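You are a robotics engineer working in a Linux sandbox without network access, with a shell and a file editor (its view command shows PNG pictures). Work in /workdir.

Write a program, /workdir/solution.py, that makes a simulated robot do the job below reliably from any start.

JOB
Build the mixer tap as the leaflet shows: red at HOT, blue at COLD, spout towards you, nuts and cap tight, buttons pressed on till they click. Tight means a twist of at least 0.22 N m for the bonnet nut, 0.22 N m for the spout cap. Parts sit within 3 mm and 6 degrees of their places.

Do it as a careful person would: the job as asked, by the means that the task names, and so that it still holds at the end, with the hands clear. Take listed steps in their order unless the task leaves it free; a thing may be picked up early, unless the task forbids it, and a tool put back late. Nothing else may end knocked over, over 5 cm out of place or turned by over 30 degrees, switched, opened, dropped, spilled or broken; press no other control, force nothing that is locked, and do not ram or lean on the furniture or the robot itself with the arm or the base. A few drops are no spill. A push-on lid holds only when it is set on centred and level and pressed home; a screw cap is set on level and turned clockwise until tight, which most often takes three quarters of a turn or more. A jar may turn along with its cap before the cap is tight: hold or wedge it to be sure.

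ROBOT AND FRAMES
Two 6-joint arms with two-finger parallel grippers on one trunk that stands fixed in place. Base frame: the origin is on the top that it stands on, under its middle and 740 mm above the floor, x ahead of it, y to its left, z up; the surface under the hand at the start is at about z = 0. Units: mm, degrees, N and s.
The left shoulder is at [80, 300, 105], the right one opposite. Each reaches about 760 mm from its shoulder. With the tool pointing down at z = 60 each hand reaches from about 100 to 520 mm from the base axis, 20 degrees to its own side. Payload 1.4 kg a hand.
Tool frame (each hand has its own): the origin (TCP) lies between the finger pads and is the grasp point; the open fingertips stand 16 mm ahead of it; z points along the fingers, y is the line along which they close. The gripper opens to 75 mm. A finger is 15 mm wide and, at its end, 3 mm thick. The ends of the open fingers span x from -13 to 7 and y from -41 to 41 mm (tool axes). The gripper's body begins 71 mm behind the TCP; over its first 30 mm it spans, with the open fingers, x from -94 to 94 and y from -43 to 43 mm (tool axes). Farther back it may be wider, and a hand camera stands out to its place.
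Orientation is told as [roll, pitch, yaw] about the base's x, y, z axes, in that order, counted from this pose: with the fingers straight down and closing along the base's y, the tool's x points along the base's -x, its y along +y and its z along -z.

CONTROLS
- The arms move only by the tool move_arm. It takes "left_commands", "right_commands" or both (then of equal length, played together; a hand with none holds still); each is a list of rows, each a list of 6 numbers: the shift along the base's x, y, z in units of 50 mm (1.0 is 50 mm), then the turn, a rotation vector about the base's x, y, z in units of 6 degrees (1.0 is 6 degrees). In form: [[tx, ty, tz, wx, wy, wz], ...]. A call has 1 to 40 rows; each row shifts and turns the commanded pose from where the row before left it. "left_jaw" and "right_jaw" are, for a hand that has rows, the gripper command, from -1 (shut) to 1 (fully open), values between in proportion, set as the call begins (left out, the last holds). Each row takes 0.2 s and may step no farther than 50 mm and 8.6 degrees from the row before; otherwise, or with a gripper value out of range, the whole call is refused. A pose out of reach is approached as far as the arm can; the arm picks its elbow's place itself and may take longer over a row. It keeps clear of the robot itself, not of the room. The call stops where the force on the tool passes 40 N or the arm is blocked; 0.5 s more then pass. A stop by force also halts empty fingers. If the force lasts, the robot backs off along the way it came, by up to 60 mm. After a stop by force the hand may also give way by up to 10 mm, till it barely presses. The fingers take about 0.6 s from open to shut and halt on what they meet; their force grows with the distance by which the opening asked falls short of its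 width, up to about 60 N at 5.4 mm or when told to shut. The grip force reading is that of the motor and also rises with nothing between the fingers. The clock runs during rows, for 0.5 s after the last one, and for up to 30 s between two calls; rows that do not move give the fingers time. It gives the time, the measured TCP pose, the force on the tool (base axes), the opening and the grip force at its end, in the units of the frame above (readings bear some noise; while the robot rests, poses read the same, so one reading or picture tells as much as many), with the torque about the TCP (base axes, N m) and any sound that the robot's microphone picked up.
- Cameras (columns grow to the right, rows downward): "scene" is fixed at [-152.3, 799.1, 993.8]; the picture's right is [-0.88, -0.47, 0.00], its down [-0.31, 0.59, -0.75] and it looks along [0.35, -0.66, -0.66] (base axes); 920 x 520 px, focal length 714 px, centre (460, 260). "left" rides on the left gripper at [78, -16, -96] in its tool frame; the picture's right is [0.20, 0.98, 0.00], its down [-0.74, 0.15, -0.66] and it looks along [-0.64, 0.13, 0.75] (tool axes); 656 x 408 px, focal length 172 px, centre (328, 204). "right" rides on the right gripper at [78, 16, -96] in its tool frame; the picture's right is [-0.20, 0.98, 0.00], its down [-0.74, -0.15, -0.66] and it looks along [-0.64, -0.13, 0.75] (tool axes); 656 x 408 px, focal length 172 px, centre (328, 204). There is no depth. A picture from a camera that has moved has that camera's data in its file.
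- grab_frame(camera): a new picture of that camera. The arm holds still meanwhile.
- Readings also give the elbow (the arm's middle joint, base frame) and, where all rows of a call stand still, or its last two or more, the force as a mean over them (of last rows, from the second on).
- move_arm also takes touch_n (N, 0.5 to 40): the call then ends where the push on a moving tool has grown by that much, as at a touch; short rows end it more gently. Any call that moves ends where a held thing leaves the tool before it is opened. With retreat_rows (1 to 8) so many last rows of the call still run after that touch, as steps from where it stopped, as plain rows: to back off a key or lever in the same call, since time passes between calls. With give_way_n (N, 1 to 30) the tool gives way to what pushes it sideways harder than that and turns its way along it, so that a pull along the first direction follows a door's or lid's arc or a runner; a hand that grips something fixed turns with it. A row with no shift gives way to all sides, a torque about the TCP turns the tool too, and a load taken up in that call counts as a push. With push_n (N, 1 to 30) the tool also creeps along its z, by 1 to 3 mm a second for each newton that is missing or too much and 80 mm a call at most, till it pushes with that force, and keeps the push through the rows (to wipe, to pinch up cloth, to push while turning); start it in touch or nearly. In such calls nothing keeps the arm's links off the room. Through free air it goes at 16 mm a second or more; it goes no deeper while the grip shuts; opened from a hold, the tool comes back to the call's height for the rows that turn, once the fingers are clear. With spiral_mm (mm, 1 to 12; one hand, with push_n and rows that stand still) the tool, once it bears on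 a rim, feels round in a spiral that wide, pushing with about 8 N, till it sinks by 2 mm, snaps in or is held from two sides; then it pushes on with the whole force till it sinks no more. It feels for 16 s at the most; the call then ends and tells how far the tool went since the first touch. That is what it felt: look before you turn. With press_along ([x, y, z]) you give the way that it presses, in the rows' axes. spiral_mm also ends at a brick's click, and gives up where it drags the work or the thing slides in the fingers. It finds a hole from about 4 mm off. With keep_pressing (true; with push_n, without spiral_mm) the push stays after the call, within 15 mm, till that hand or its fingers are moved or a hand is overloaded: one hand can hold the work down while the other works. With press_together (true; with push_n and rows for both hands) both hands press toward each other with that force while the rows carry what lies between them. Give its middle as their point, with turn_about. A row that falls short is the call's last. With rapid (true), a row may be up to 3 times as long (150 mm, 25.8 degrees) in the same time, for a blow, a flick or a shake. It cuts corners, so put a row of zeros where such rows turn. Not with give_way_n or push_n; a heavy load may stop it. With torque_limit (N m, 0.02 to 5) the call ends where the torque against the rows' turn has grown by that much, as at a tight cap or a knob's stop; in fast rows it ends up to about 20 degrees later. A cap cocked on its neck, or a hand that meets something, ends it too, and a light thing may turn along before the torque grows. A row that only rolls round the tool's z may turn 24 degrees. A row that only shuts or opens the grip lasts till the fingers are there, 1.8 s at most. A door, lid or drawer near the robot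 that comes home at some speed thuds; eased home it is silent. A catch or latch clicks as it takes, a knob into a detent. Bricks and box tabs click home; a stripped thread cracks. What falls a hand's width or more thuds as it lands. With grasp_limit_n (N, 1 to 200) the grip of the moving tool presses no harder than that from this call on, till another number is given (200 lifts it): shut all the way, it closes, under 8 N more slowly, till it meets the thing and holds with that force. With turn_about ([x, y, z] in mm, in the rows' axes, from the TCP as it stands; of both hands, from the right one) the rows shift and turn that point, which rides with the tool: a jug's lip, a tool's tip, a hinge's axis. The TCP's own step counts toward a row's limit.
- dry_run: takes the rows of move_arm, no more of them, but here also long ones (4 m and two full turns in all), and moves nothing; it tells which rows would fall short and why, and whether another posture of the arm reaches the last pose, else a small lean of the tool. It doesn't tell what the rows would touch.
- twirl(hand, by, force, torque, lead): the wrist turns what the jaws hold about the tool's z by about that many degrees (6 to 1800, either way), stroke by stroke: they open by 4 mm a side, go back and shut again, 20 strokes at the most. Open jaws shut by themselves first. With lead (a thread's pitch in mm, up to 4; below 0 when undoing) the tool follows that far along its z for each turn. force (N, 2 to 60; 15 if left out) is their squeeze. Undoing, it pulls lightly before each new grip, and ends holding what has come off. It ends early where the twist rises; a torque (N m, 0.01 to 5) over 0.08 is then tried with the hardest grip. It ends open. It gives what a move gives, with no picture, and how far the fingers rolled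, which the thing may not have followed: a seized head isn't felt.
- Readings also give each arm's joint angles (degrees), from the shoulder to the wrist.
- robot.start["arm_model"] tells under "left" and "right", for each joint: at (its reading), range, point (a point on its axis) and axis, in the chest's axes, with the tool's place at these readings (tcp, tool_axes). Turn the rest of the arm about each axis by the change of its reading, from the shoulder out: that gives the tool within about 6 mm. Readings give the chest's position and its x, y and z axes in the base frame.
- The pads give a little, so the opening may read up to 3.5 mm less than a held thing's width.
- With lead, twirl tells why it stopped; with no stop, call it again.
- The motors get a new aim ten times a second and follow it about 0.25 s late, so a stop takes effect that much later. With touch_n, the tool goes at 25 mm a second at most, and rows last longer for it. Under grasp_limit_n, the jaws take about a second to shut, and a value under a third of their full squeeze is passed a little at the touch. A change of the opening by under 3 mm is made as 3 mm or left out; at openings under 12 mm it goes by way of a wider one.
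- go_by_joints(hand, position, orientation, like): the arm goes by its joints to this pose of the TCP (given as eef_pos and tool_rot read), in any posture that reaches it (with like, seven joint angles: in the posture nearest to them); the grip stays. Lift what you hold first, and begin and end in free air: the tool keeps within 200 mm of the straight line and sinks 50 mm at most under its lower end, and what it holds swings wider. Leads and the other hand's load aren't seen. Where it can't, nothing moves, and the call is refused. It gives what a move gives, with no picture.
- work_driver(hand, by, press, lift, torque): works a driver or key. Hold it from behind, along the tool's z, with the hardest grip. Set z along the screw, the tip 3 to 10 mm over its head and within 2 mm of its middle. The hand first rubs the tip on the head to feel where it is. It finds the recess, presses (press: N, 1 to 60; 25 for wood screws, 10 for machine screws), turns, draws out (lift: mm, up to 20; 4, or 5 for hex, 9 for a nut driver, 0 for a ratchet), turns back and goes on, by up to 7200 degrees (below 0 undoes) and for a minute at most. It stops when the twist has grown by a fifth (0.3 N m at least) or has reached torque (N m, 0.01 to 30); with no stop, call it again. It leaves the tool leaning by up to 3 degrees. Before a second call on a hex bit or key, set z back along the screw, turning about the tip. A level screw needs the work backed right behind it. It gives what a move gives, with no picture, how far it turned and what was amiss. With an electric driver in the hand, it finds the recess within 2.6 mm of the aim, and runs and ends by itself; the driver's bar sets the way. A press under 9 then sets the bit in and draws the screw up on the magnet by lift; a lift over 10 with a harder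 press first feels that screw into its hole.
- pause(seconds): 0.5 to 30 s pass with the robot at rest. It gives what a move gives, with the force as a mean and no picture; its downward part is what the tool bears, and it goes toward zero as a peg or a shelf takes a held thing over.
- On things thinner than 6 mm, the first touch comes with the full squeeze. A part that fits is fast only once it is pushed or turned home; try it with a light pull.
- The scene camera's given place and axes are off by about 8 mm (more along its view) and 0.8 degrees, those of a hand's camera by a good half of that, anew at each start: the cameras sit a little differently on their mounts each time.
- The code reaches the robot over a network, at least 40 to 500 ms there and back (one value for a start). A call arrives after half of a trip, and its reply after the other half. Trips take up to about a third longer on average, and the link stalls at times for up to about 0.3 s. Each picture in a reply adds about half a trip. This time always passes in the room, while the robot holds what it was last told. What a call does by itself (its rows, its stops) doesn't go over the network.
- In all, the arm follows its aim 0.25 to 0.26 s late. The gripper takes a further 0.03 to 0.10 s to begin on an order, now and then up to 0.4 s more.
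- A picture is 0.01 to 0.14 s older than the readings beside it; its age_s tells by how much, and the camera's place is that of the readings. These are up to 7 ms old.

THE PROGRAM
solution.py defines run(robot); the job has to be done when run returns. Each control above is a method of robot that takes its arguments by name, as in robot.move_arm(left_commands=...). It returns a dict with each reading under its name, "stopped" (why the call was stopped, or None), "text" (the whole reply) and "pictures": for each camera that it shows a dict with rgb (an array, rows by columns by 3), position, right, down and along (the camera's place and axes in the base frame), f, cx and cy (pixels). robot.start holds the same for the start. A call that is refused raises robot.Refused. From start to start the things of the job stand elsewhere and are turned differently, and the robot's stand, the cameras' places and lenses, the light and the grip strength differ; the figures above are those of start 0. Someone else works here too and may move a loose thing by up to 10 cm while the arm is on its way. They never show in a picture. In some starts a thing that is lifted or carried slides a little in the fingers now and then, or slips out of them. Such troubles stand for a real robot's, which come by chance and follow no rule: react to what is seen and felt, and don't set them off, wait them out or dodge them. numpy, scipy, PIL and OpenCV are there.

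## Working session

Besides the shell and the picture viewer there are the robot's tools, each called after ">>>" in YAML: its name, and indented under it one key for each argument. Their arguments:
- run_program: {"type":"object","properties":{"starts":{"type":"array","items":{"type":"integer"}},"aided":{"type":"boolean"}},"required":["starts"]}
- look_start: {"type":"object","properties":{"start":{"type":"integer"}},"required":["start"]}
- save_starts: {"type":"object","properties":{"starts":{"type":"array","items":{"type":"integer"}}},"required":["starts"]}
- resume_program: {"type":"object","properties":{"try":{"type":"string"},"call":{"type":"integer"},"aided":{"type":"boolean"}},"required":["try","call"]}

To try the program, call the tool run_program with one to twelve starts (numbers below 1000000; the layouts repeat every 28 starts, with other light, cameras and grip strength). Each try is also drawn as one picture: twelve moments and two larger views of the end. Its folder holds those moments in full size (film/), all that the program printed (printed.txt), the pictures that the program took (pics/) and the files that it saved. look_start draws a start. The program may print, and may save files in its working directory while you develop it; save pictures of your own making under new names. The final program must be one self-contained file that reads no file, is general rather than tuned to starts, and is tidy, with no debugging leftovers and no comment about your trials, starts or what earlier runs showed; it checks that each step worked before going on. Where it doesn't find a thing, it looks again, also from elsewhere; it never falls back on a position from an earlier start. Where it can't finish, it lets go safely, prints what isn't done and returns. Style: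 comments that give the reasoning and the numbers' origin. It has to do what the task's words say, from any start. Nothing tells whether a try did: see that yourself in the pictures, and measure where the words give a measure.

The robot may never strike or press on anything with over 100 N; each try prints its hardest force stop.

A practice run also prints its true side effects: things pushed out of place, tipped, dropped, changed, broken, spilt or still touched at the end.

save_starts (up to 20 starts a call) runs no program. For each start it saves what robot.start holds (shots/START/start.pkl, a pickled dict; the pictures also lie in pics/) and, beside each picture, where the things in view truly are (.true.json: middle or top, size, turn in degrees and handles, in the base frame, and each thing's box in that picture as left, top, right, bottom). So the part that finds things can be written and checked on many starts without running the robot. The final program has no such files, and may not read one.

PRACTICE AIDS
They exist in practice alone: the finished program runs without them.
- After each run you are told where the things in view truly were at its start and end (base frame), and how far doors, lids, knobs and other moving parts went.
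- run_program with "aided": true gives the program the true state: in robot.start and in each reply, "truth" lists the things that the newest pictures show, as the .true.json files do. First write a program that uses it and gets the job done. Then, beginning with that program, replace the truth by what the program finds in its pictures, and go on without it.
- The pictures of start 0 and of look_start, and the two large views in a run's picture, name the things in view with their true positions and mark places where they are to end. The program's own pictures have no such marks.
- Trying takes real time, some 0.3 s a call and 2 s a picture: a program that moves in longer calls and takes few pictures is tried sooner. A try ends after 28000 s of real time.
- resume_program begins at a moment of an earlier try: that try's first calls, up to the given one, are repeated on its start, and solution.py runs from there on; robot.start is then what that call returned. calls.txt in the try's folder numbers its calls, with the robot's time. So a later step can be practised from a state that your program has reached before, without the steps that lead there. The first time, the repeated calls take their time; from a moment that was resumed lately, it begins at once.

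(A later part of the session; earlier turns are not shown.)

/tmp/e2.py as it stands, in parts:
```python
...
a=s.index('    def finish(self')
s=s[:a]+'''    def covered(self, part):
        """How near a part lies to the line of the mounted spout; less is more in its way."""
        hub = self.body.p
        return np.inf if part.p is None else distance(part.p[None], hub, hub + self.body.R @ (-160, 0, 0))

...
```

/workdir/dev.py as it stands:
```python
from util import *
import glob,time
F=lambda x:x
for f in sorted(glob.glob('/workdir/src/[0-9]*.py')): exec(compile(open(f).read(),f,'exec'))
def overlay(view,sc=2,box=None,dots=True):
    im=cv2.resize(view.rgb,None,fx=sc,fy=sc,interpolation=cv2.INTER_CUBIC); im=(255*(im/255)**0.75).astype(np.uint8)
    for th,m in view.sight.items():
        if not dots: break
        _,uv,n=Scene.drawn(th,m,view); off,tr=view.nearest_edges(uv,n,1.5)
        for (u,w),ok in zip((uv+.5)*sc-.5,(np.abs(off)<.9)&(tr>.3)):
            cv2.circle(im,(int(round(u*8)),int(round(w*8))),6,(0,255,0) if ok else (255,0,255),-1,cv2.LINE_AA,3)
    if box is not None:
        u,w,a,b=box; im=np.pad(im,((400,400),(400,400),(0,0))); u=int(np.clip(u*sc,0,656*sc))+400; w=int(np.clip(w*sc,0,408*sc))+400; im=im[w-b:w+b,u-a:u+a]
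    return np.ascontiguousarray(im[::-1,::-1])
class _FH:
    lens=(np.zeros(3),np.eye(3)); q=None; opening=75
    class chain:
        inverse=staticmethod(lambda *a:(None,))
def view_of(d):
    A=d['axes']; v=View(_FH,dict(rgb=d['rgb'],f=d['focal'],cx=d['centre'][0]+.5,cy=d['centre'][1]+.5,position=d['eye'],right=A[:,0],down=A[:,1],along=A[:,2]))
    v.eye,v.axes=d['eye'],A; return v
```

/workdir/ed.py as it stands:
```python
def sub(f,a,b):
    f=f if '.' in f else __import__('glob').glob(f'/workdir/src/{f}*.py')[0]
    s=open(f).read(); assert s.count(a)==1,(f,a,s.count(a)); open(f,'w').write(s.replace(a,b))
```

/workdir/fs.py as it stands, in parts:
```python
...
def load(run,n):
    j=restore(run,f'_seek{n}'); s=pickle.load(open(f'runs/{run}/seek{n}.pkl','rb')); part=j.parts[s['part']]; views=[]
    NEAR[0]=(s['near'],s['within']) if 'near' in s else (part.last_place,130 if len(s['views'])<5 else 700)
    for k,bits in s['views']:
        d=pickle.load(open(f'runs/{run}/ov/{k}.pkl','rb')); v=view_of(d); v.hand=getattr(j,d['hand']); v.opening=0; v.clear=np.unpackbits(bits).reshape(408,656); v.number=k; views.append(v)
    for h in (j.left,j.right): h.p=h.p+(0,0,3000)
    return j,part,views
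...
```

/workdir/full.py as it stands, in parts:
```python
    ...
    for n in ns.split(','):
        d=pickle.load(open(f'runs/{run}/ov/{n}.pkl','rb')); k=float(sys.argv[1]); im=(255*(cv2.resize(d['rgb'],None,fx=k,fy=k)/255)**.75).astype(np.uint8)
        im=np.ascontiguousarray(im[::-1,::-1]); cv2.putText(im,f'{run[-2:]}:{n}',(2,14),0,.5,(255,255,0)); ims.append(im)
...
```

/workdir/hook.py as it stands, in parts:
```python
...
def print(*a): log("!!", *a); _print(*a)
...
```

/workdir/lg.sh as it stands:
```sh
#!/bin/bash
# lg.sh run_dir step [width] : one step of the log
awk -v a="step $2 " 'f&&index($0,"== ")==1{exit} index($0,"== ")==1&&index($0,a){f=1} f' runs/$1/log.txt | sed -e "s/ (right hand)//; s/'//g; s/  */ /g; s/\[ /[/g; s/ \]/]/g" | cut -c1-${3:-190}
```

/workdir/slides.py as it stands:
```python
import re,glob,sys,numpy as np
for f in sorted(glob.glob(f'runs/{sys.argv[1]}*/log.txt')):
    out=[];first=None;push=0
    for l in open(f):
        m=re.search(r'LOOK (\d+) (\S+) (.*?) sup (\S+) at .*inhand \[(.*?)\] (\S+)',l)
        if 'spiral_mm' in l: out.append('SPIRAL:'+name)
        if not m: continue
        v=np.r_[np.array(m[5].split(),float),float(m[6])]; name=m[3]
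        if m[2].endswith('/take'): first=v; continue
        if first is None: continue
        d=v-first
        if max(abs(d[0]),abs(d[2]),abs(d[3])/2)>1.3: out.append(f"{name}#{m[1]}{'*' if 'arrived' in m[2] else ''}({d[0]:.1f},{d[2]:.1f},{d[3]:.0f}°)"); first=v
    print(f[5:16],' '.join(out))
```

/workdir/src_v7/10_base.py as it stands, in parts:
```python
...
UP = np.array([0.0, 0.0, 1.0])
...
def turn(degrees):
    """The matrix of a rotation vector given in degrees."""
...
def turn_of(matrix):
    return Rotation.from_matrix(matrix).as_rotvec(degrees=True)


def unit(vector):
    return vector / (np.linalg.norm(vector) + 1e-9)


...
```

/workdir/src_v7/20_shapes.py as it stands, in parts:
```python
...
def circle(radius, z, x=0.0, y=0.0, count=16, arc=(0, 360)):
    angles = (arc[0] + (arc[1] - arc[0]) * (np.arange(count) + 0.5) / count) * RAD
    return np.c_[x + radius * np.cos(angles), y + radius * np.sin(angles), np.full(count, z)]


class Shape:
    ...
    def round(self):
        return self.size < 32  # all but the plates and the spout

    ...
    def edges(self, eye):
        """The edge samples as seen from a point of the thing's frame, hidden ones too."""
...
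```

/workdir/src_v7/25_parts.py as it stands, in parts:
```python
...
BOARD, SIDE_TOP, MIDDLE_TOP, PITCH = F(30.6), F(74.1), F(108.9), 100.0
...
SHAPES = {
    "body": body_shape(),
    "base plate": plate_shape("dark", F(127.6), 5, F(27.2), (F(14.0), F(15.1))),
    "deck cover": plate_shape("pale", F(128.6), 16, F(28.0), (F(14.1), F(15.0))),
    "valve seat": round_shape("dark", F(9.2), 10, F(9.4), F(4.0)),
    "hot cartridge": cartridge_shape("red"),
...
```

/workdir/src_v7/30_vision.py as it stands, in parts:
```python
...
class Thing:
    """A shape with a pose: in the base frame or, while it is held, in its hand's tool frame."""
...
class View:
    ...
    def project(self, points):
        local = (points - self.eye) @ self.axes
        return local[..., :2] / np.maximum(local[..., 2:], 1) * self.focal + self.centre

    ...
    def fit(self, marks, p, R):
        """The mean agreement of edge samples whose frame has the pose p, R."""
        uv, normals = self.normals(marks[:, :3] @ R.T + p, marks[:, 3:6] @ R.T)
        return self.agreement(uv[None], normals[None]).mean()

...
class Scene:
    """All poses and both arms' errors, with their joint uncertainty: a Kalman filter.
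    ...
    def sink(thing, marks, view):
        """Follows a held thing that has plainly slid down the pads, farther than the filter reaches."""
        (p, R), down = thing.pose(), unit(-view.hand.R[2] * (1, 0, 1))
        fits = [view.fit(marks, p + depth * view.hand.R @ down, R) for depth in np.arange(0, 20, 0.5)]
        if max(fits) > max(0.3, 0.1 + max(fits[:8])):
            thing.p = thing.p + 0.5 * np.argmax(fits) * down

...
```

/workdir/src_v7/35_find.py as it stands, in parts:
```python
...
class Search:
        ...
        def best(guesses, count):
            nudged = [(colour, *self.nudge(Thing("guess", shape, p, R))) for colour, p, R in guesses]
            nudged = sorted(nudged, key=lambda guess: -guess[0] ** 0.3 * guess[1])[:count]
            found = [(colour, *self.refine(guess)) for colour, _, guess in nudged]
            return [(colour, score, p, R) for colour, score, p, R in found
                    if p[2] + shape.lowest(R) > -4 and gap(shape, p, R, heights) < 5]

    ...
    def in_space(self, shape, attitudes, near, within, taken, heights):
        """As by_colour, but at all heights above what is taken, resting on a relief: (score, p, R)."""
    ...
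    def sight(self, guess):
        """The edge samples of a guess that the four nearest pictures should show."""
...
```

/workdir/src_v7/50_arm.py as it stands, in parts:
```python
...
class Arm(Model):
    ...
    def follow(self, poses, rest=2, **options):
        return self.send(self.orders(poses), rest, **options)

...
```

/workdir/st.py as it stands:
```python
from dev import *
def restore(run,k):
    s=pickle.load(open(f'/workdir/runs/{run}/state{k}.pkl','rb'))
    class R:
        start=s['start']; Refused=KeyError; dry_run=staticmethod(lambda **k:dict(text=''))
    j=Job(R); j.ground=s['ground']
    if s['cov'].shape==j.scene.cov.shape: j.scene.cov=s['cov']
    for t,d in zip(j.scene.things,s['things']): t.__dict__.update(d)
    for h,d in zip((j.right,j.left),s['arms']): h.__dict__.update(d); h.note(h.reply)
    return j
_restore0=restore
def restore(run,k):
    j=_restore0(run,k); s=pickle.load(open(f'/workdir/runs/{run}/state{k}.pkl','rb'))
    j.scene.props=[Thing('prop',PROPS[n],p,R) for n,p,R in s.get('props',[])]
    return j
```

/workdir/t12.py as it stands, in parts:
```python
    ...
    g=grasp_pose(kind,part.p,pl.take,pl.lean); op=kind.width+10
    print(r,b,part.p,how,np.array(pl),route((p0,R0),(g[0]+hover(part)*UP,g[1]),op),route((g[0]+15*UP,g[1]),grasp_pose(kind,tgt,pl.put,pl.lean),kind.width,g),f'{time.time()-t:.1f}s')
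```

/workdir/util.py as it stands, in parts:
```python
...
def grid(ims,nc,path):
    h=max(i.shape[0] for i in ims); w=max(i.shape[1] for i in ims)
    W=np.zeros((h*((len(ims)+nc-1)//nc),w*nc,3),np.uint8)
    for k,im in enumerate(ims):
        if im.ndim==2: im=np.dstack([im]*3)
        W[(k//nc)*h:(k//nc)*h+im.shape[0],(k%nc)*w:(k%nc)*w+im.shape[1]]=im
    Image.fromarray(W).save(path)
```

View /workdir/v/a.png

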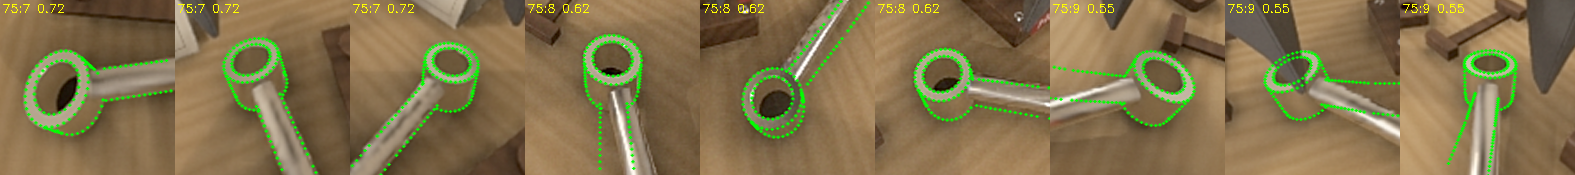

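```bash
cd /workdir; export OMP_NUM_THREADS=1; python3 - <<'E'
from ed import sub
sub('35','''        found = best(self.in_space(shape, attitudes, near, within, known + 999 * steep, heights), 30)
        for _ in range(2):  # the edges pull from a few pixels only, so try the best ones turned a little
            found = sorted(found, key=lambda guess: -guess[0] ** 0.3 * guess[1])[:4]
            turns = [turn(angle * axis) for axis in np.eye(3) for angle in (-20, -10, -4, 4, 10, 20)]
            found += best([(colour, p + (R - R @ by) @ shape.middle, R @ by)
                           for colour, _, p, R in found for by in turns], 12)
''','''        found = best(self.in_space(shape, attitudes, near, within, known + 999 * steep, heights), 30)
        # The edges pull from a few pixels only, so the best guesses are tried turned a little.
        little = shape.middle, [turn(angle * axis) for axis in np.eye(3) for angle in (-20, -10, -4, 4, 10, 20)]
        # The spout's hub has most of its edges and fits either way up; only the tube tells.
        over = HUB / 2 * UP, [turn(angle * UP) @ turn([roll, 0, 0]) for angle in range(-20, 21, 4) for roll in (0, 180)]
        for pivot, turns in (little, over, little) if shape is SHAPES["spout"] else (little, little):
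            found = sorted(found, key=lambda guess: -guess[0] ** 0.3 * guess[1])[:4]
            found += best([(colour, p + (R - R @ by) @ pivot, R @ by) for colour, _, p, R in found for by in turns], 12)
''')
sub('25','''BOARD, SIDE_TOP, MIDDLE_TOP, PITCH = F(30.6), F(74.1), F(108.9), 100.0''','''BOARD, SIDE_TOP, MIDDLE_TOP, PITCH, HUB = F(30.6), F(74.1), F(108.9), 100.0, F(32.6)''')
sub('25','''    top, radius, tube, reach = F(32.6), F(20.4), F(8.9), F(-152.4)''','''    top, radius, tube, reach = HUB, F(20.4), F(8.9), F(-152.4)''')
E
grep -l "SEEK.*spout \[" runs/0[12]*/log.txt | while read f; do echo $f $(grep -A1 "SEEK.*spout \[" $f | grep -oE "SEEK [0-9]+|FALLEN [0-9]+ [0-9.]+" | tr '\n' ' '); done; python3 fs.py a 025_start175:7,8,9
```

```text
runs/018_start50/log.txt SEEK 10 SEEK 11
runs/018_start51/log.txt SEEK 7 SEEK 8
runs/018_start70/log.txt SEEK 8 SEEK 9
runs/022_start156/log.txt SEEK 3 FALLEN 3 0.78
runs/024_start158/log.txt SEEK 28 FALLEN 3 0.34 SEEK 29 FALLEN 6 0.34 SEEK 30 FALLEN 22 0.63 SEEK 31 FALLEN 25 0.66 SEEK 32 FALLEN 3 0.76
runs/024_start160/log.txt SEEK 7 FALLEN 3 0.67 SEEK 8 FALLEN 6 0.68 SEEK 9 FALLEN 3 0.61 SEEK 10 FALLEN 6 0.67 SEEK 11 FALLEN 3 0.64 SEEK 12 FALLEN 6 0.68 SEEK 13 FALLEN 3 0.64 SEEK 14 FALLEN 6 0.69 SEEK 15 FALLEN 3 0.62 SEEK 16 FALLEN 6 0.69 SEEK 17 FALLEN 3 0.63 SEEK 18 FALLEN 6 0.67 SEEK 19 FALLEN 3 0.61 SEEK 20 FALLEN 6 0.67 SEEK 21 FALLEN 3 0.62 SEEK 22 FALLEN 6 0.69 SEEK 23 FALLEN 3 0.64 SEEK 24 FALLEN 6 0.68
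runs/025_start170/log.txt SEEK 11 FALLEN 3 0.55 SEEK 12 FALLEN 6 0.5 SEEK 13 FALLEN 3 0.62 SEEK 14 FALLEN 6 0.69 SEEK 15 FALLEN 3 0.66 SEEK 16 FALLEN 6 0.69
runs/025_start175/log.txt SEEK 7 FALLEN 3 0.72 SEEK 8 FALLEN 3 0.62 SEEK 9 FALLEN 6 0.55
runs/025_start177/log.txt SEEK 14 FALLEN 3 0.6 SEEK 15 FALLEN 6 0.71 SEEK 16 FALLEN 3 0.63 SEEK 17 FALLEN 6 0.7 SEEK 18 FALLEN 3 0.55 SEEK 19 FALLEN 6 0.67 SEEK 20 FALLEN 3 0.7 SEEK 21 FALLEN 3 0.6 SEEK 22 FALLEN 6 0.68 SEEK 23 FALLEN 3 0.7 SEEK 24 FALLEN 6 0.7 SEEK 25 FALLEN 3 0.67 SEEK 26 FALLEN 6 0.7 SEEK 27 FALLEN 3 0.8 SEEK 28 FALLEN 3 0.74 SEEK 29 FALLEN 3 0.6 SEEK 30 FALLEN 6 0.59 SEEK 31 FALLEN 3 0.62 SEEK 32 FALLEN 6 0.6 SEEK 33 FALLEN 3 0.63 SEEK 34 FALLEN 6 0.68
runs/025_start181/log.txt SEEK 3 FALLEN 3 0.63 SEEK 4 FALLEN 6 0.56 SEEK 5 FALLEN 3 0.56 SEEK 6 FALLEN 6 0.63
025_start175 7 spout 3 0.76 [ 459. -350.   35.] [-0.18 -0.02 -0.98] -176 17s
025_start175 8 spout 3 0.73 [285.  40.  36.] [-0.11 -0.15 -0.98] -136 16s
025_start175 9 spout 6 0.75 [285.  40.  36.] [-0.12 -0.14 -0.98] -136 21s
```

```bash
cd /workdir; export OMP_NUM_THREADS=1; (python3 fs.py b 025_start177:14,16,18,21,25,29,30,31,33 > /tmp/b.txt &  python3 fs.py a 025_start170:11,12,13,15 025_start181:3,4,5,6 024_start160:9 > /tmp/a.txt; wait); cat /tmp/a.txt /tmp/b.txt; grep -A1 -E "SEEK (14|16|18|21|25|29|30|31|33) " runs/025_start177/log.txt | grep FALLEN;  grep -A1 -E "SEEK (11|12|13|15) " runs/025_start170/log.txt | grep FALLEN; grep -A1 -E "SEEK (3|4|5|6) " runs/025_start181/log.txt | grep FALLEN
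```

```text
025_start170 11 spout 3 0.55 [ 477. -326.   20.] [ 0.82 -0.56  0.12] 89 20s
025_start170 12 spout 6 0.5 [ 476. -327.   21.] [ 0.82 -0.56  0.11] 92 23s
025_start170 13 spout 3 0.62 [164.  66.  20.] [ 1.    0.09 -0.01] -166 17s
025_start170 15 spout 3 0.66 [275.  19.   4.] [-0.11 -0.12  0.99] 41 19s
025_start181 3 spout 3 0.63 [ 437. -280.   20.] [ 0.52 -0.86  0.03] 97 20s
025_start181 4 spout 6 0.56 [ 436. -280.   21.] [ 0.53 -0.85  0.01] 118 20s
025_start181 5 spout 3 0.56 [219.  66.  18.] [ 0.94 -0.35 -0.01] 166 18s
025_start181 6 spout 6 0.63 [218.  66.  21.] [ 0.94 -0.34 -0.02] 178 21s
024_start160 9 spout 3 0.61 [ 432. -311.   20.] [-0.87  0.5  -0.02] -55 20s
025_start177 14 spout 3 0.6 [ 421. -281.   39.] [-0.38  0.03 -0.92] -120 22s
025_start177 16 spout 3 0.67 [194.  55.  36.] [ 0.05 -0.18 -0.98] -81 19s
025_start177 18 spout 3 0.69 [155. 105.  36.] [ 0.14 -0.14 -0.98] -40 17s
025_start177 21 spout 3 0.69 [181. -59.  36.] [ 0.11  0.17 -0.98] 40 17s
025_start177 25 spout 3 0.68 [229. -66.  36.] [-0.07  0.18 -0.98] 121 18s
025_start177 29 spout 3 0.61 [301. 101.  27.] [ 0.39 -0.9  -0.21] -170 19s
025_start177 30 spout 6 0.59 [300. 102.  26.] [ 0.39 -0.9  -0.22] -168 22s
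025_start177 31 spout 3 0.62 [216.  43.  19.] [ 0.91 -0.42  0.03] 133 18s
025_start177 33 spout 3 0.63 [240.  32.   3.] [-0.07 -0.19  0.98] 78 19s
  FALLEN 3 0.6 [ 421.  -280.8   38.7] axis [-0.38, 0.03, -0.92] hd 108 13s
  FALLEN 3 0.63 [193.8  54.8  35.3] axis [0.2, -0.28, -0.94] hd -23 14s
  FALLEN 3 0.55 [154.3 105.5  37.2] axis [0.31, 0.08, -0.95] hd 73 12s
  FALLEN 3 0.6 [181.2 -58.2  34.5] axis [0.03, 0.27, -0.96] hd 131 12s
  FALLEN 3 0.67 [228.6 -66.1  35.9] axis [-0.07, 0.18, -0.98] hd 103 14s
  FALLEN 3 0.6 [300.5 101.4  27.3] axis [0.39, -0.9, -0.21] hd 26 14s
  FALLEN 6 0.59 [300.5 102.   26.1] axis [0.39, -0.9, -0.22] hd 26 15s
  FALLEN 3 0.62 [215.7  42.7  18.7] axis [0.91, -0.42, 0.03] hd 69 13s
  FALLEN 3 0.63 [239.9  32.    2.8] axis [-0.07, -0.19, 0.98] hd 78 19s
  FALLEN 3 0.55 [ 476.6 -326.3   20.2] axis [0.82, -0.56, 0.12] hd 60 21s
  FALLEN 6 0.5 [ 476.  -326.9   20.5] axis [0.82, -0.56, 0.11] hd 60 30s
  FALLEN 3 0.62 [163.8  66.3  20.3] axis [1.0, 0.1, -0.03] hd 99 13s
  FALLEN 3 0.66 [276.3  19.6   3.5] axis [-0.14, -0.14, 0.98] hd 40 13s
  FALLEN 3 0.63 [ 436.8 -280.    19.8] axis [0.52, -0.86, 0.03] hd 35 19s
  FALLEN 6 0.56 [ 436.1 -280.1   20.5] axis [0.53, -0.85, 0.01] hd 36 22s
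  FALLEN 3 0.56 [219.3  65.7  17. ] axis [0.93, -0.36, 0.05] hd 73 32s
  FALLEN 6 0.63 [217.6  66.1  20.8] axis [0.94, -0.33, -0.03] hd 74 23s
```

```bash
cd /workdir; export OMP_NUM_THREADS=1; ./lg.sh 025_start177 16 200 | grep -v settle | grep -v "PLAN.*None" | head -60; python3 slides.py 025 | tail -30
```

```text
== spout 0.0 step 16 call 888 real 1979s
 PLAN right spout [507.7 -422.5 7.6] -> [324.3 -189.4 59.3] cost 22 tips [0. 0. 4.] take 20 15 put 20 15.0 tilt 0 0.2s
 1841 #889 r travel/travel 20 {right_jaw: 0.68} tcp [179.7 -234.2 67.] F [0.5 0.4 -0.2] w 62.9 g 0.1
 LOOK 293 take/approach spout sup 0.84 at [182.5 -233.8 7.6] tilt [0. 0.] hd -10.8 sw 0.15 
 1843 #891 r take/approach 6 tcp [179.8 -234.5 32.6] F [0.1 0.7 -0.1] w 62.9 g 0.0
 LOOK 294 take/approach spout sup 0.78 at [182.5 -233.8 7.6] tilt [0. 0.] hd -10.8 sw 0.15 
 1847 #894 r take/take 5 {grasp_limit_n: 200, right_jaw: -1.0} tcp [180.2 -233.7 29.8] F [-2.3 0.1 2.1] w 39.9 g 52.2
 1848 #895 r take/take 4 tcp [180.5 -233.6 40.2] F [0.3 0. -2.1] w 39.9 g 52.0 foot [182.8 -233.3 18.]
 LOOK 295 take/take spout sup 0.89 at [183.2 -233.3 18.2] tilt [0. 0.2] hd -10.4 sw 0.09 inhand [3.3 -0.2 22.] -15.2 
 1852 #897 r travel/travel 18 tcp [-2. -0.9 147.8] F [-0.3 -0.4 -2.6] w 39.3 g 51.6 foot [0.6 -0.2 125.7]
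 LOOK 296 place/insert spout sup 0.17 at [-0.6 -0.1 126.3] tilt [-0.2 0.1] hd 0.6 sw 0.09 inhand [3.3 -0.2 22.] -15.2 {spout: 0.17}
 LOOK 297 insert/align spout sup 0.18 at [-4.7 -2. 112.3] tilt [0.9 0.6] hd 0.4 sw 0.09 inhand [3.3 -0.2 22.] -15.2 {spout: 0.18}
 LOOK 298 insert/align spout sup 0.32 at [-4.6 -1.8 109.2] tilt [-0.6 -0.2] hd 0.3 sw -0.48 inhand [3.6 -0.3 23.7] -13.3 {spout: 0.32}
 LOOK 299 insert/align spout sup 0.28 at [1.2 0.5 112.4] tilt [1. 0.3] hd 0.4 sw -1.17 inhand [1.6 -0.3 24.8] -14.1 {spout: 0.28}
 1862 #908 r insert/touch 14 {touch_n: 10} tcp [-3.1 -0.7 137.1] F [-1.5 -0.3 0.5] w 39.3 g 52.3 foot [1.1 0.4 112.6] stopped in row 3: TOUCH
 LOOK 300 insert/arrived spout sup 0.33 at [2.3 0.9 112.] tilt [-0.5 -0.3] hd 0.4 sw -1.42 inhand [0.6 -0.3 25.6] -13.0 {spout: 0.33}
 1879 #910 r insert/push 3 {push_n: 10, press_along: [0, 0, -1], spiral_mm: 3} tcp [-2.5 -2.3 136.6] F [-0.9 1. 7.1] w 39.3 g 52.4 foot [2.1 -0.8 111.4] the right tool went since the first touch: [0.0
 LOOK 301 insert/arrived spout sup 0.35 at [2.7 0.7 110.6] tilt [-0.6 -1.4] hd 0.3 sw -1.45 inhand [-0.4 -0.3 26.5] -11.1 {spout: 0.35}
 1881 #912 r place/insert 4 tcp [-1.5 -2.7 137.4] F [-0.9 -0.3 -2.] w 39.3 g 52.0 foot [4.5 -1.5 111.5]
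 LOOK 302 place/insert spout sup 0.34 at [6.1 -2.3 110.8] tilt [-2.1 0.4] hd -0.0 sw -1.50 inhand [-1.1 -0.2 27.2] -10.6 {spout: 0.34, bearing ring: 0.38}
 LOOK 303 insert/align spout sup 0.37 at [1.4 -0.3 111.4] tilt [-0.9 -0.2] hd 0.4 sw -1.17 inhand [-1.2 -0.2 27.1] -9.8 {spout: 0.37}
 LOOK 304 insert/align spout sup 0.39 at [-0.6 -0.2 112.] tilt [-0.3 -0.3] hd 0.1 sw -1.13 inhand [-1.2 -0.2 27.1] -9.6 {spout: 0.39}
 LOOK 305 insert/align spout sup 0.39 at [-1.5 -0.4 112.5] tilt [-0.3 -0.3] hd -0.0 sw -1.01 inhand [-1.3 -0.2 26.7] -9.3 {spout: 0.39}
 1890 #922 r insert/touch 14 {touch_n: 10} tcp [-5.1 -1.7 123.9] F [-1.6 -1.3 -1.2] w 39.3 g 52.2 foot [0.8 -0.1 97.9] stopped in row 6: TOUCH
 LOOK 306 insert/arrived spout sup 0.32 at [0.7 0.3 98.1] tilt [-0.5 -0.4] hd 0.0 sw -0.81 inhand [-1.6 -0.1 26.4] -9.8 {spout: 0.32}
 1907 #924 r insert/push 3 {push_n: 10, press_along: [0, 0, -1], spiral_mm: 3} tcp [-5.7 -3. 122.] F [3. 2.3 7.4] w 39.3 g 51.8 foot [0.9 -0.8 96.5] the right tool went since the first touch: [0.1, -0
 LOOK 307 insert/arrived spout sup 0.39 at [0.9 0.4 98.4] tilt [-2.1 -1.8] hd -1.1 sw -0.62 inhand [-1.3 -0.1 24.7] -9.5 {spout: 0.39}
 1909 #926 r place/insert 5 tcp [-14.4 -6.1 134.] F [-1.2 -0.4 -2.5] w 39.3 g 51.7 foot [-10. -5. 109.6]
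 LOOK 308 place/insert spout sup 0.35 at [-10.9 -6.9 110.3] tilt [1.2 1.3] hd 1.1 sw -0.55 inhand [-0.7 -0.1 23.6] -8.8 {spout: 0.35, bearing ring: 0.36}
 LOOK 309 insert/align spout sup 0.35 at [-0.8 -1.4 111.2] tilt [-1.1 -0.3] hd 0.3 sw -0.55 inhand [-1.5 -0.1 24.2] -7.6 {spout: 0.35}
 LOOK 310 insert/align spout sup 0.34 at [-0.8 -0.6 112.1] tilt [-0.1 0.1] hd 0.3 sw -0.61 inhand [-1.8 -0.1 24.4] -7.4 {spout: 0.34}
 LOOK 311 insert/align spout sup 0.33 at [-1.6 -0.6 111.6] tilt [0.1 0.1] hd 0.4 sw -0.69 inhand [-1.7 -0.1 24.2] -7.5 {spout: 0.33}
 1919 #937 r insert/touch 14 {touch_n: 10} tcp [-6.4 -2.9 131.4] F [-1.8 -0.2 -1.] w 39.3 g 52.2 foot [-1.7 -1.7 107.7] stopped in row 3: TOUCH
 LOOK 312 insert/arrived spout sup 0.32 at [-2.6 -1. 108.3] tilt [-0.3 -0.2] hd 0.5 sw -0.88 inhand [-1.5 -0.2 23.7] -7.0 {spout: 0.32}
 1925 #939 r insert/push 3 {push_n: 10, press_along: [0, 0, -1], spiral_mm: 3} tcp [-3.3 -1.6 119.1] F [1.6 1.4 3.4] w 39.3 g 52.0 foot [1. -0.3 95.8] the right tool went since the first touch: [3.5, 
 LOOK 313 insert/arrived spout sup 0.37 at [-0.5 -0.3 96.8] tilt [1.1 -0.8] hd -0.0 sw -0.68 inhand [-0.2 -0.2 22.8] -8.2 {spout: 0.37}
 1927 #941 r place/insert 5 tcp [-3.8 -0.3 134.] F [0.3 0.9 -2.3] w 39.3 g 52.3 foot [-0.6 0.4 111.5]
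 LOOK 314 place/insert spout sup 0.37 at [0.7 0.1 110.4] tilt [-0.2 -0.4] hd 0.2 sw -0.88 inhand [-1.1 -0.2 23.5] -7.4 {spout: 0.37}
 1929 #943 r insert/touch 14 {touch_n: 10} tcp [-3.9 -0.3 119.3] F [-1.3 -1.2 -1.2] w 39.3 g 52.2 foot [0.3 0.6 96.2] stopped in row 6: TOUCH
 LOOK 315 insert/arrived spout sup 0.37 at [0.5 0.3 96.9] tilt [-0.3 -0.4] hd 0.1 sw -1.02 inhand [-1.2 -0.2 23.3] -7.4 {spout: 0.37}
 1946 #945 r insert/push 3 {push_n: 10, press_along: [0, 0, -1], spiral_mm: 3} tcp [-3.3 1.4 113.] F [1.3 -1.4 10.7] w 39.3 g 52.2 foot [0.9 1.4 90.1] the right tool went since the first touch: [0.9, 
 LOOK 316 insert/arrived spout sup 0.5 at [-0. -0.2 90.4] tilt [-3.5 1.] hd -0.5 sw -0.42 inhand [0.1 -0.1 23.2] -4.0 
 1948 #947 r place/insert 6 tcp [-1.1 1.5 133.4] F [-2.3 -1.1 -1.5] w 39.3 g 52.3 foot [0.4 1.7 110.2]
 LOOK 317 place/insert spout sup 0.47 at [0.1 2.4 109.8] tilt [0.2 -0.3] hd 1.1 sw -0.36 inhand [0.1 -0.1 23.2] -3.9 {base plate: 0.33}
 1950 #949 r place/insert 4 tcp [4.4 4.4 139.4] F [0.1 0.2 -3.] w 39.3 g 51.7 foot [6.4 4.9 116.2]
!! Trouble: the spout does not go down its post.
 1953 #950 r set_down/travel 12 tcp [135.7 -166.5 121.6] F [-3.1 -0.7 -1.8] w 39.3 g 51.6 foot [137.8 -166.3 98.5]
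 DROP spout [462.7 -355.1 98.5]
 1954 #951 r set_down/travel 4 {right_jaw: 0.25} tcp [164.5 -209.5 75.] F [-3.5 0.7 -0.8] w 47.3 g 0.1 foot [166. -209.3 51.8] heard: thud
!! Trouble: the spout was dropped on purpose.
 1958 #952 r travel/travel 14 {right_jaw: 1.0} tcp [147.3 -203.9 148.] F [0.5 -0.9 -0.2] w 75.0 g 0.0
 LOOK 318 <genexpr>/view_from 
 1962 #954 r travel/travel 16 {right_jaw: 1.0} tcp [144.7 -205.5 149.9] F [0.9 0.8 -1.4] w 75.0 g 0.0
 LOOK 319 <genexpr>/view_from 
 1967 #956 r travel/travel 19 {right_jaw: 1.0} tcp [146. -206.7 149.9] F [1.8 -0.2 0.] w 75.0 g 0.2
 LOOK 320 <genexpr>/view_from 
 SEEK 14 spout [491.1 -398.1 51.8] 130 [318, 319, 320]
 FALLEN 3 0.6 [421. -280.8 38.7] axis [-0.38, 0.03, -0.92] hd 108 13s
 1990 #958 r travel/travel 40 {right_jaw: 1.0} tcp [33. -147.3 151.4] F [-0.2 -0.3 1.1] w 75.0 g 0.0
 1990 #959 r travel/travel 1 {right_jaw: 1.0} tcp [33. -147.3 151.5] F [0.2 -1. 0.3] w 75.0 g 0.3
025_start16 
025_start16 base plate#23*(-0.1,-1.7,-0°) deck cover#34*(-1.2,-1.3,-0°) SPIRAL:valve seat hot cartridge#68*(1.4,-0.2,0°) cold cartridge#73(-1.3,-1.4,-0°) cold cartridge#79(0.9,-1.3,0°) bonnet nut#128*(-0.2,0.0,3°) bell cover#167(0.2,11.4,-2°) SPIRAL:tap knob hot button#210(0.7,-0.5,-3°) SPIRAL:diverter spout#316(-1.4,0.7,3°)
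025_start17 SPIRAL:hot cartridge cold cartridge#87*(1.8,-0.3,0°) SPIRAL:tap knob SPIRAL:hot button diverter#263*(0.2,16.8,1°)
025_start17 
025_start17 
025_start17 valve seat#75(0.7,-0.3,3°) hot cartridge#97*(1.4,-0.9,1°) SPIRAL:cold cartridge cold cartridge#111*(1.7,0.1,-1°)
025_start17 SPIRAL:valve seat cold cartridge#88*(1.6,-0.2,-0°) SPIRAL:bonnet nut bonnet nut#101*(-0.6,-1.4,-0°) SPIRAL:tap knob SPIRAL:hot button cold button#267(-0.5,13.6,1°) spout#298(0.3,1.7,2°) spout#299(-2.0,1.1,-1°) SPIRAL:spout spout#301*(-2.0,1.7,3°) SPIRAL:spout spout#307*(-0.9,-1.8,2°) SPIRAL:spout spout#313*(1.1,-1.9,1°) SPIRAL:spout spout#316*(0.3,0.4,4°) spout#398(-0.7,14.3,1°) spout#436(1.9,-0.4,0°) SPIRAL:spout spout#441*(-1.6,-0.6,1°)
025_start17 
025_start18 SPIRAL:hot cartridge hot cartridge#71*(1.4,-0.3,0°) cold cartridge#85*(1.8,-0.2,0°) SPIRAL:tap knob diverter#211(0.7,0.8,-3°)
025_start18 base plate#24*(-0.3,1.6,1°) SPIRAL:valve seat SPIRAL:hot cartridge hot cartridge#65*(1.5,-0.1,0°) cold cartridge#79*(1.4,-0.8,1°) SPIRAL:bonnet nut bonnet nut#89*(-0.8,-0.6,6°) SPIRAL:spout SPIRAL:spout
025_start18 
```

```bash
cd /workdir; export OMP_NUM_THREADS=1; cat > t22.py <<'E'
from st import *
import sys
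np.set_printoptions(suppress=True,precision=2,linewidth=220)
run=sys.argv[1]; ims=[]
for n in sys.argv[2:]:
    d=pickle.load(open(f'runs/{run}/ov/{n}.pkl','rb')); v=view_of(d); tp,tR=d['tool']
    name,p,R,_,marks,sup,sw=[t for t in d['things'] if t[3] and 'fingers' not in t[0]][0]
    down=tR@unit(-tR[2]*(1,0,1)); piv=tp+11*tR[:,2]; side=np.cross(down,tR[:,1]); res=[]
    for dep in np.arange(-2,20,.5):
        for ang in np.arange(-45,46,1.5):
            for sx in (-3,-1.5,0,1.5,3):
                by=turn(ang*tR[:,1]); q=piv+by@(p-piv)+dep*down+sx*side
                res.append((v.fit(marks,q,by@R),dep,ang,sx,q,by@R))
    res.sort(key=lambda r:-r[0]); print(n,name,sup,'now',round(v.fit(marks,p,R),2),[tuple(np.round(r[:4],2).tolist()) for r in res[:4]], 'sx0',[tuple(np.round(r[:4],2).tolist()) for r in res if r[3]==0][:2])
    im=np.ascontiguousarray((255*(cv2.resize(v.rgb,None,fx=2,fy=2,interpolation=cv2.INTER_CUBIC)/255)**.75).astype(np.uint8))
    for (q,Q),c in (((p,R),(255,0,255)),(res[0][4:],(0,255,0))):
        m=SHAPES[name].edges((v.eye-q)@Q)
        for u in (v.project(m[:,:3]@Q.T+q)+.5)*2-.5: cv2.circle(im,tuple(np.round(u*8).astype(int)),7,c,-1,cv2.LINE_AA,3)
    ims.append(im[:560,380:930])
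grid(ims,3,'v/a.png')
E
python3 t22.py 025_start177 295 296 316
```

```text
295 spout 0.8888888888888888 now 0.78 [(0.78, 0.0, 0.0, 0.0), (0.77, 0.5, 0.0, 0.0), (0.77, 1.5, 0.0, 1.5), (0.77, -0.5, 0.0, 0.0)] sx0 [(0.78, 0.0, 0.0, 0.0), (0.77, 0.5, 0.0, 0.0)]
296 spout 0.16964285714285715 now 0.22 [(0.44, 2.5, -15.0, 3.0), (0.44, 2.0, -16.5, 3.0), (0.43, 1.5, -16.5, 3.0), (0.43, 2.0, -15.0, 3.0)] sx0 [(0.37, -1.0, -16.5, 0.0), (0.37, 0.0, -15.0, 0.0)]
316 spout 0.504424778761062 now 0.41 [(0.45, 2.5, -1.5, 3.0), (0.45, 3.0, 0.0, 3.0), (0.44, 1.5, 0.0, 1.5), (0.44, 2.0, -1.5, 3.0)] sx0 [(0.41, 0.0, 0.0, 0.0), (0.41, 0.5, 1.5, 0.0)]
```

View /workdir/v/a.png

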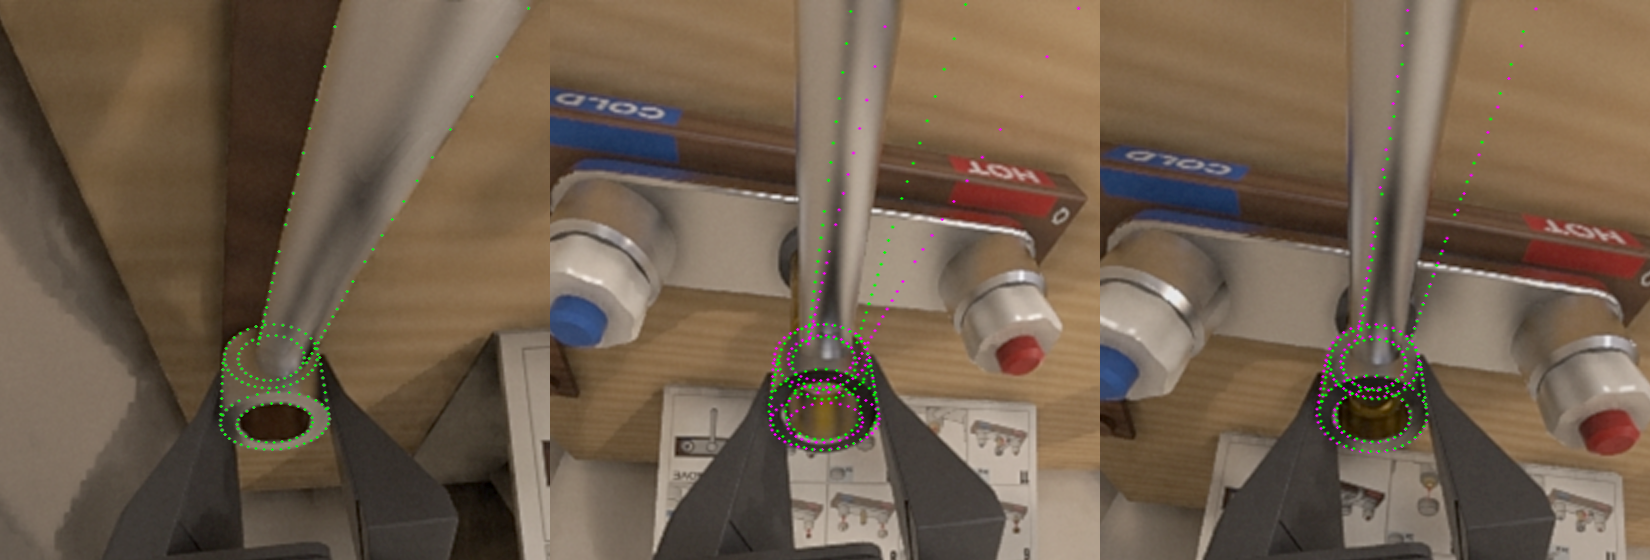

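```bash
cd /workdir; for f in runs/01[4-9]_*/log.txt runs/02*/log.txt; do grep -E "place/insert (spout|base plate|deck cover) sup" $f | grep -v "spout cap" | awk -v f=${f:5:13} '{for(i=1;i<=NF;i++) if($i=="sup"){s=$(i+1); n=$4}; if (s<0.5 && !(n in seen)) print f,$2,n,s; seen[n]=1}'; done | tr '\n' ';'; echo; for f in runs/01[4-9]_*/log.txt runs/02*/log.txt; do grep -m1 -E "place/insert spout sup" $f | awk '{print $6}'; done | sort -n | tr '\n' ' '
```

```text
014_start36/l 215 spout 0.45;014_start42/l 216 spout 0.42;014_start43/l 212 spout 0.41;022_start148/ 237 spout 0.43;022_start150/ 220 spout 0.46;022_start155/ 233 spout 0.38;022_start157/ 245 spout 0.47;024_start143/ 260 spout 0.43;024_start158/ 413 spout 0.47;024_start161/ 278 spout 0.44;024_start164/ 275 spout 0.44;025_start177/ 296 spout 0.17;
0.17 0.38 0.41 0.42 0.43 0.43 0.44 0.44 0.45 0.46 0.47 0.47 0.5 0.5 0.51 0.52 0.53 0.54 0.54 0.54 0.55 0.56 0.57 0.58 0.58 0.6 0.61 0.62 0.64 0.64 0.65 0.66 0.66 0.66 0.67 0.68 0.69 0.7 0.71 0.71 0.71 0.72 0.72 0.74 0.75 0.75 0.78 0.79 
```

```bash
cd /workdir; export OMP_NUM_THREADS=1; cat > t23.py <<'E'
from st import *
import sys
np.set_printoptions(suppress=True,precision=2,linewidth=220)
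ims=[]
for a in sys.argv[1:]:
    run,n=a.split(':')
    d=pickle.load(open(f'runs/{run}/ov/{n}.pkl','rb')); v=view_of(d); tp,tR=d['tool']
    name,p,R,_,marks,sup,sw=[t for t in d['things'] if t[3] and 'fingers' not in t[0]][0]
    down=tR@unit(-tR[2]*(1,0,1)); side=np.cross(down,tR[:,1]); piv=p+R@(0,0,16)
    t=time.time()
    def pose(x):
        by=turn(x[2]*tR[:,1]); return piv+by@(p-piv)+x[0]*down+x[1]*side, by@R@turn(x[3]*UP)
    x=np.zeros(4)
    grids=[((0,1),np.arange(-2,16.1,1),np.arange(-6,6.1,1)),((2,3),np.arange(-40,41,2),np.arange(-20,21,1))]
    for it in range(3):
        for (i,k),A,B in grids:
            c=[]
            for u in A:
                for w in B:
                    y=x.copy(); y[i],y[k]=u,w; c.append((v.fit(marks,*pose(y)),y))
            f,x=max(c,key=lambda r:r[0])
    print(a,name,round(sup,2),'now',round(v.fit(marks,p,R),2),round(f,2),x,f'{time.time()-t:.1f}s')
    im=np.ascontiguousarray((255*(cv2.resize(v.rgb,None,fx=2,fy=2,interpolation=cv2.INTER_CUBIC)/255)**.75).astype(np.uint8))
    for (q,Q),c in (((p,R),(255,0,255)),(pose(x),(0,255,0))):
        m=SHAPES[name].edges((v.eye-q)@Q)
        for u in (v.project(m[:,:3]@Q.T+q)+.5)*2-.5: cv2.circle(im,tuple(np.round(u*8).astype(int)),7,c,-1,cv2.LINE_AA,3)
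    ims.append(im[:520,520:860])
grid(ims,5,'v/a.png')
E
python3 t23.py 025_start177:296 022_start155:233 024_start143:260 022_start148:237 024_start161:278
```

```text
025_start177:296 spout 0.17 now 0.22 0.64 [  5.   4. -14.   6.] 0.4s
022_start155:233 spout 0.38 now 0.33 0.53 [ 0.  1. -2. -5.] 0.4s
024_start143:260 spout 0.43 now 0.51 0.63 [-1.  0. -2.  1.] 0.4s
022_start148:237 spout 0.43 now 0.37 0.56 [4. 3. 0. 2.] 0.4s
024_start161:278 spout 0.44 now 0.42 0.58 [-1.  1. -4.  2.] 0.4s
```

View /workdir/v/a.png

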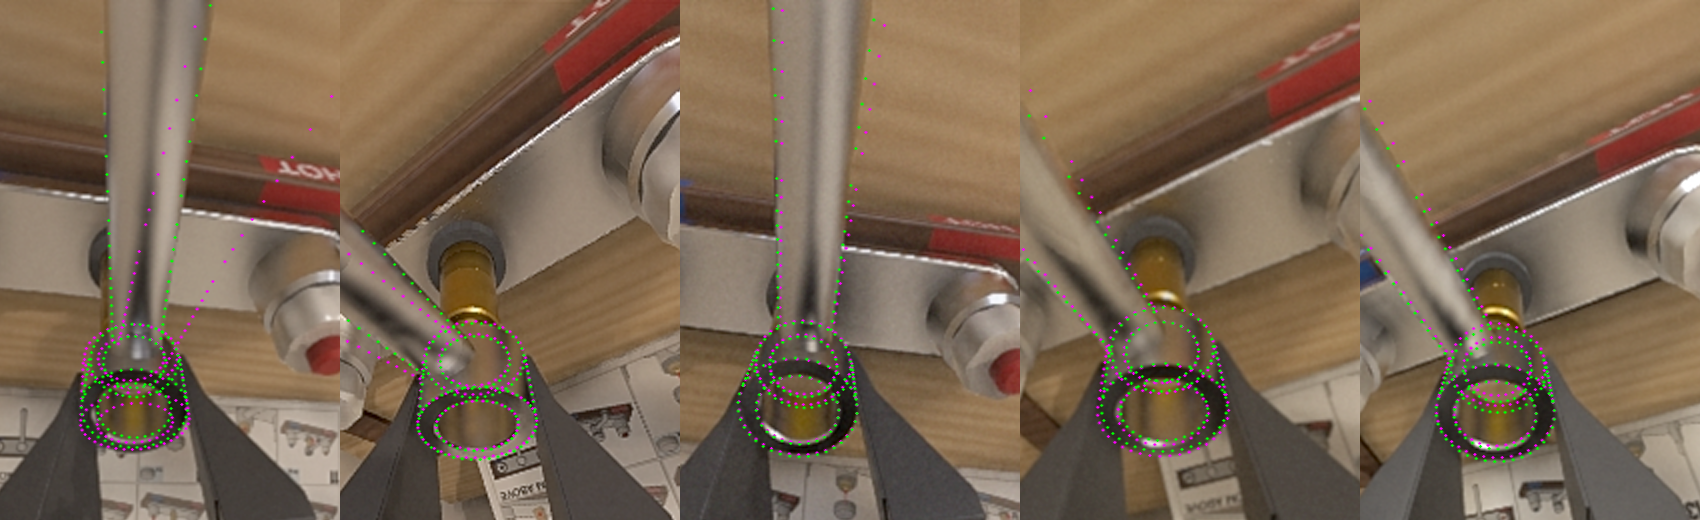

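```bash
cd /workdir; export OMP_NUM_THREADS=1; python3 - <<'E'
from ed import sub
sub('30','''    def patches(self, view, sight):''','''    @staticmethod
    def droop(spout, marks, view):
        """The same for the spout, whose tube turns it about the closing line and about the hub."""
        hand, pivot = view.hand, HUB / 2 * UP
        middle = spout.p + spout.R @ pivot

        def fit(R):
            return view.fit(marks, hand.p + hand.R @ (middle - R @ pivot), hand.R @ R)

        R = max((turn([0, pitch, 0]) @ spout.R @ turn(yaw * UP)
                 for pitch in range(-40, 41, 2) for yaw in range(-20, 21)), key=fit)
        if fit(R) > 0.1 + fit(spout.R):
            spout.p, spout.R = middle - R @ pivot, R

    def patches(self, view, sight):''')
sub('30','''            self.sink(thing, sight[thing], view)
            self.loosen''','''            for follow in (self.droop, self.sink, self.droop) if thing.name == "spout" else (self.sink,):
                follow(thing, sight[thing], view)
            self.loosen''')
E
cat > t24.py <<'E'
from st import *
import sys
np.set_printoptions(suppress=True,precision=1,linewidth=220)
for a in sys.argv[1:]:
    run,n=a.split(':')
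    d=pickle.load(open(f'runs/{run}/ov/{n}.pkl','rb')); v=view_of(d); tp,tR=d['tool']
    name,p,R,_,marks,sup,sw=[t for t in d['things'] if t[3] and 'fingers' not in t[0]][0]
    class H: p,R=tp,tR
    v.hand=H; t=Thing(name,SHAPES[name],(p-tp)@tR,tR.T@R); t.hand=H; R0=t.R; out=[a,round(v.fit(marks,*t.pose()),2),t.p]
    for f in (Scene.droop,Scene.sink,Scene.droop):
        f(t,marks,v); out+=['|',round(v.fit(marks,*t.pose()),2),t.p,turn_of(t.R@R0.T)]
    print(*out)
E
python3 t24.py 025_start177:296,298 2>/dev/null; python3 t24.py 025_start177:296 025_start177:295 025_start177:398 025_start177:436 022_start155:233 024_start143:260 022_start148:237 024_start161:278; grep -E "LOOK (39[5-9]|400|43[4-9]|44[0-3]) " runs/025_start177/log.txt | cut -c1-170
```

```text
025_start177:296 0.22 [ 3.3 -0.2 22. ] | 0.58 [-1.8 -0.2 22.6] [ -0.5 -18.   -5. ] | 0.58 [-1.8 -0.2 22.6] [ -0.5 -18.   -5. ] | 0.58 [-1.8 -0.2 22.6] [ -0.5 -18.   -5. ]
025_start177:295 0.78 [ 3.3 -0.2 22. ] | 0.78 [ 3.3 -0.2 22. ] [0. 0. 0.] | 0.78 [ 3.3 -0.2 22. ] [0. 0. 0.] | 0.78 [ 3.3 -0.2 22. ] [0. 0. 0.]
025_start177:398 0.68 [-57.3  -0.   10.9] | 0.68 [-57.3  -0.   10.9] [0. 0. 0.] | 0.68 [-57.3  -0.   10.9] [0. 0. 0.] | 0.68 [-57.3  -0.   10.9] [0. 0. 0.]
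025_start177:436 0.48 [ 1.3 -0.5 19. ] | 0.48 [ 1.3 -0.5 19. ] [0. 0. 0.] | 0.48 [ 1.3 -0.5 19. ] [0. 0. 0.] | 0.48 [ 1.3 -0.5 19. ] [0. 0. 0.]
022_start155:233 0.33 [ 2.3 -0.2 22.3] | 0.51 [ 2.3 -0.2 22.3] [ 1.  -0.   5.9] | 0.51 [ 2.3 -0.2 22.3] [ 1.  -0.   5.9] | 0.51 [ 2.3 -0.2 22.3] [ 1.  -0.   5.9]
024_start143:260 0.51 [ 0.7 -0.5 19.2] | 0.51 [ 0.7 -0.5 19.2] [0. 0. 0.] | 0.51 [ 0.7 -0.5 19.2] [0. 0. 0.] | 0.51 [ 0.7 -0.5 19.2] [0. 0. 0.]
022_start148:237 0.37 [ 1.9 -0.2 19.8] | 0.54 [ 1.3 -0.2 19.9] [-0.2 -2.  -3. ] | 0.54 [ 1.3 -0.2 19.9] [-0.2 -2.  -3. ] | 0.54 [ 1.3 -0.2 19.9] [-0.2 -2.  -3. ]
024_start161:278 0.42 [ 1.2 -0.4 20.2] | 0.54 [ 0.7 -0.4 20.2] [ 0.2 -2.  -2. ] | 0.54 [ 0.7 -0.4 20.2] [ 0.2 -2.  -2. ] | 0.54 [ 0.7 -0.4 20.2] [ 0.2 -2.  -2. ]
  LOOK 395 take/approach spout sup 0.88 at [-23.5 202.3  35.4] tilt [-9.4  4.1] hd 160.5 sw 0.42 {'tap knob': 0.29}
  LOOK 396 take/approach spout sup 0.89 at [-23.5 202.4  35.3] tilt [-9.4  4. ] hd 160.6 sw 0.45 {'tap knob': 0.29}
  LOOK 397 take/take spout sup 0.87 at [-23.8 202.9  47.8] tilt [-9.8  4.4] hd 160.7 sw 0.33 inhand [-56.6   0.   -3.4] 167.9 {'deck cover': 0.36}
  LOOK 398 move_aside/set_down spout sup 0.65 at [-13.7 219.3  38.7] tilt [-8.6 -2.1] hd -160.2 sw 0.15 inhand [-57.3  -0.   10.9] 169.1 
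  LOOK 399 <genexpr>/view_from 
  LOOK 400 <genexpr>/view_from {'bell cover': 0.33}
  LOOK 434 take/approach spout sup 0.67 at [-83.6 221.8   3.2] tilt [ -4.2 -10.3] hd 78.0 sw 0.04 
  LOOK 435 take/take spout sup 0.78 at [-84.7 222.8  15.2] tilt [ -4.3 -12.9] hd 79.0 sw 0.26 inhand [-0.6 -0.3 19.4] 2.5 
  LOOK 436 place/insert spout sup 0.45 at [  4.   -1.4 126. ] tilt [-1.7  0.4] hd 1.1 sw 0.04 inhand [ 1.3 -0.5 19. ] 3.0 
  LOOK 437 insert/align spout sup 0.5 at [  1.4   0.4 112. ] tilt [-0.6  0.1] hd 0.5 sw 0.00 inhand [ 1.3 -0.5 18.9] 3.1 {'base plate': 0.23}
  LOOK 438 insert/align spout sup 0.5 at [  0.7   0.3 111.9] tilt [-0.3  0.1] hd 0.5 sw -0.03 inhand [ 1.2 -0.5 18.8] 3.3 
  LOOK 439 insert/align spout sup 0.53 at [  0.3  -0.3 111.9] tilt [-0.1 -0. ] hd 0.1 sw -0.05 inhand [ 1.2 -0.5 18.8] 3.4 
  LOOK 440 insert/arrived spout sup 0.41 at [  0.6   0.4 111.5] tilt [-0.  -0.3] hd -0.2 sw -0.07 inhand [ 1.2 -0.5 18.8] 3.4 
  LOOK 441 insert/arrived spout sup 0.53 at [-1.1  0.2 60.6] tilt [1.5 0.1] hd 0.1 sw -0.39 inhand [-0.3 -0.5 18.4] 4.4 {'base plate': 0.03}
  LOOK 442 mount/place spout sup 0.73 at [-0.1  0.2 59.7] tilt [-0.7 -0.6] hd 1.3 sw -0.12 {'base plate': 0.31}
  LOOK 443 take/approach bearing ring sup 0.89 at [-101.1 -159.5    0.2] tilt [0. 0.] hd -0.8 sw -0.12 
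```

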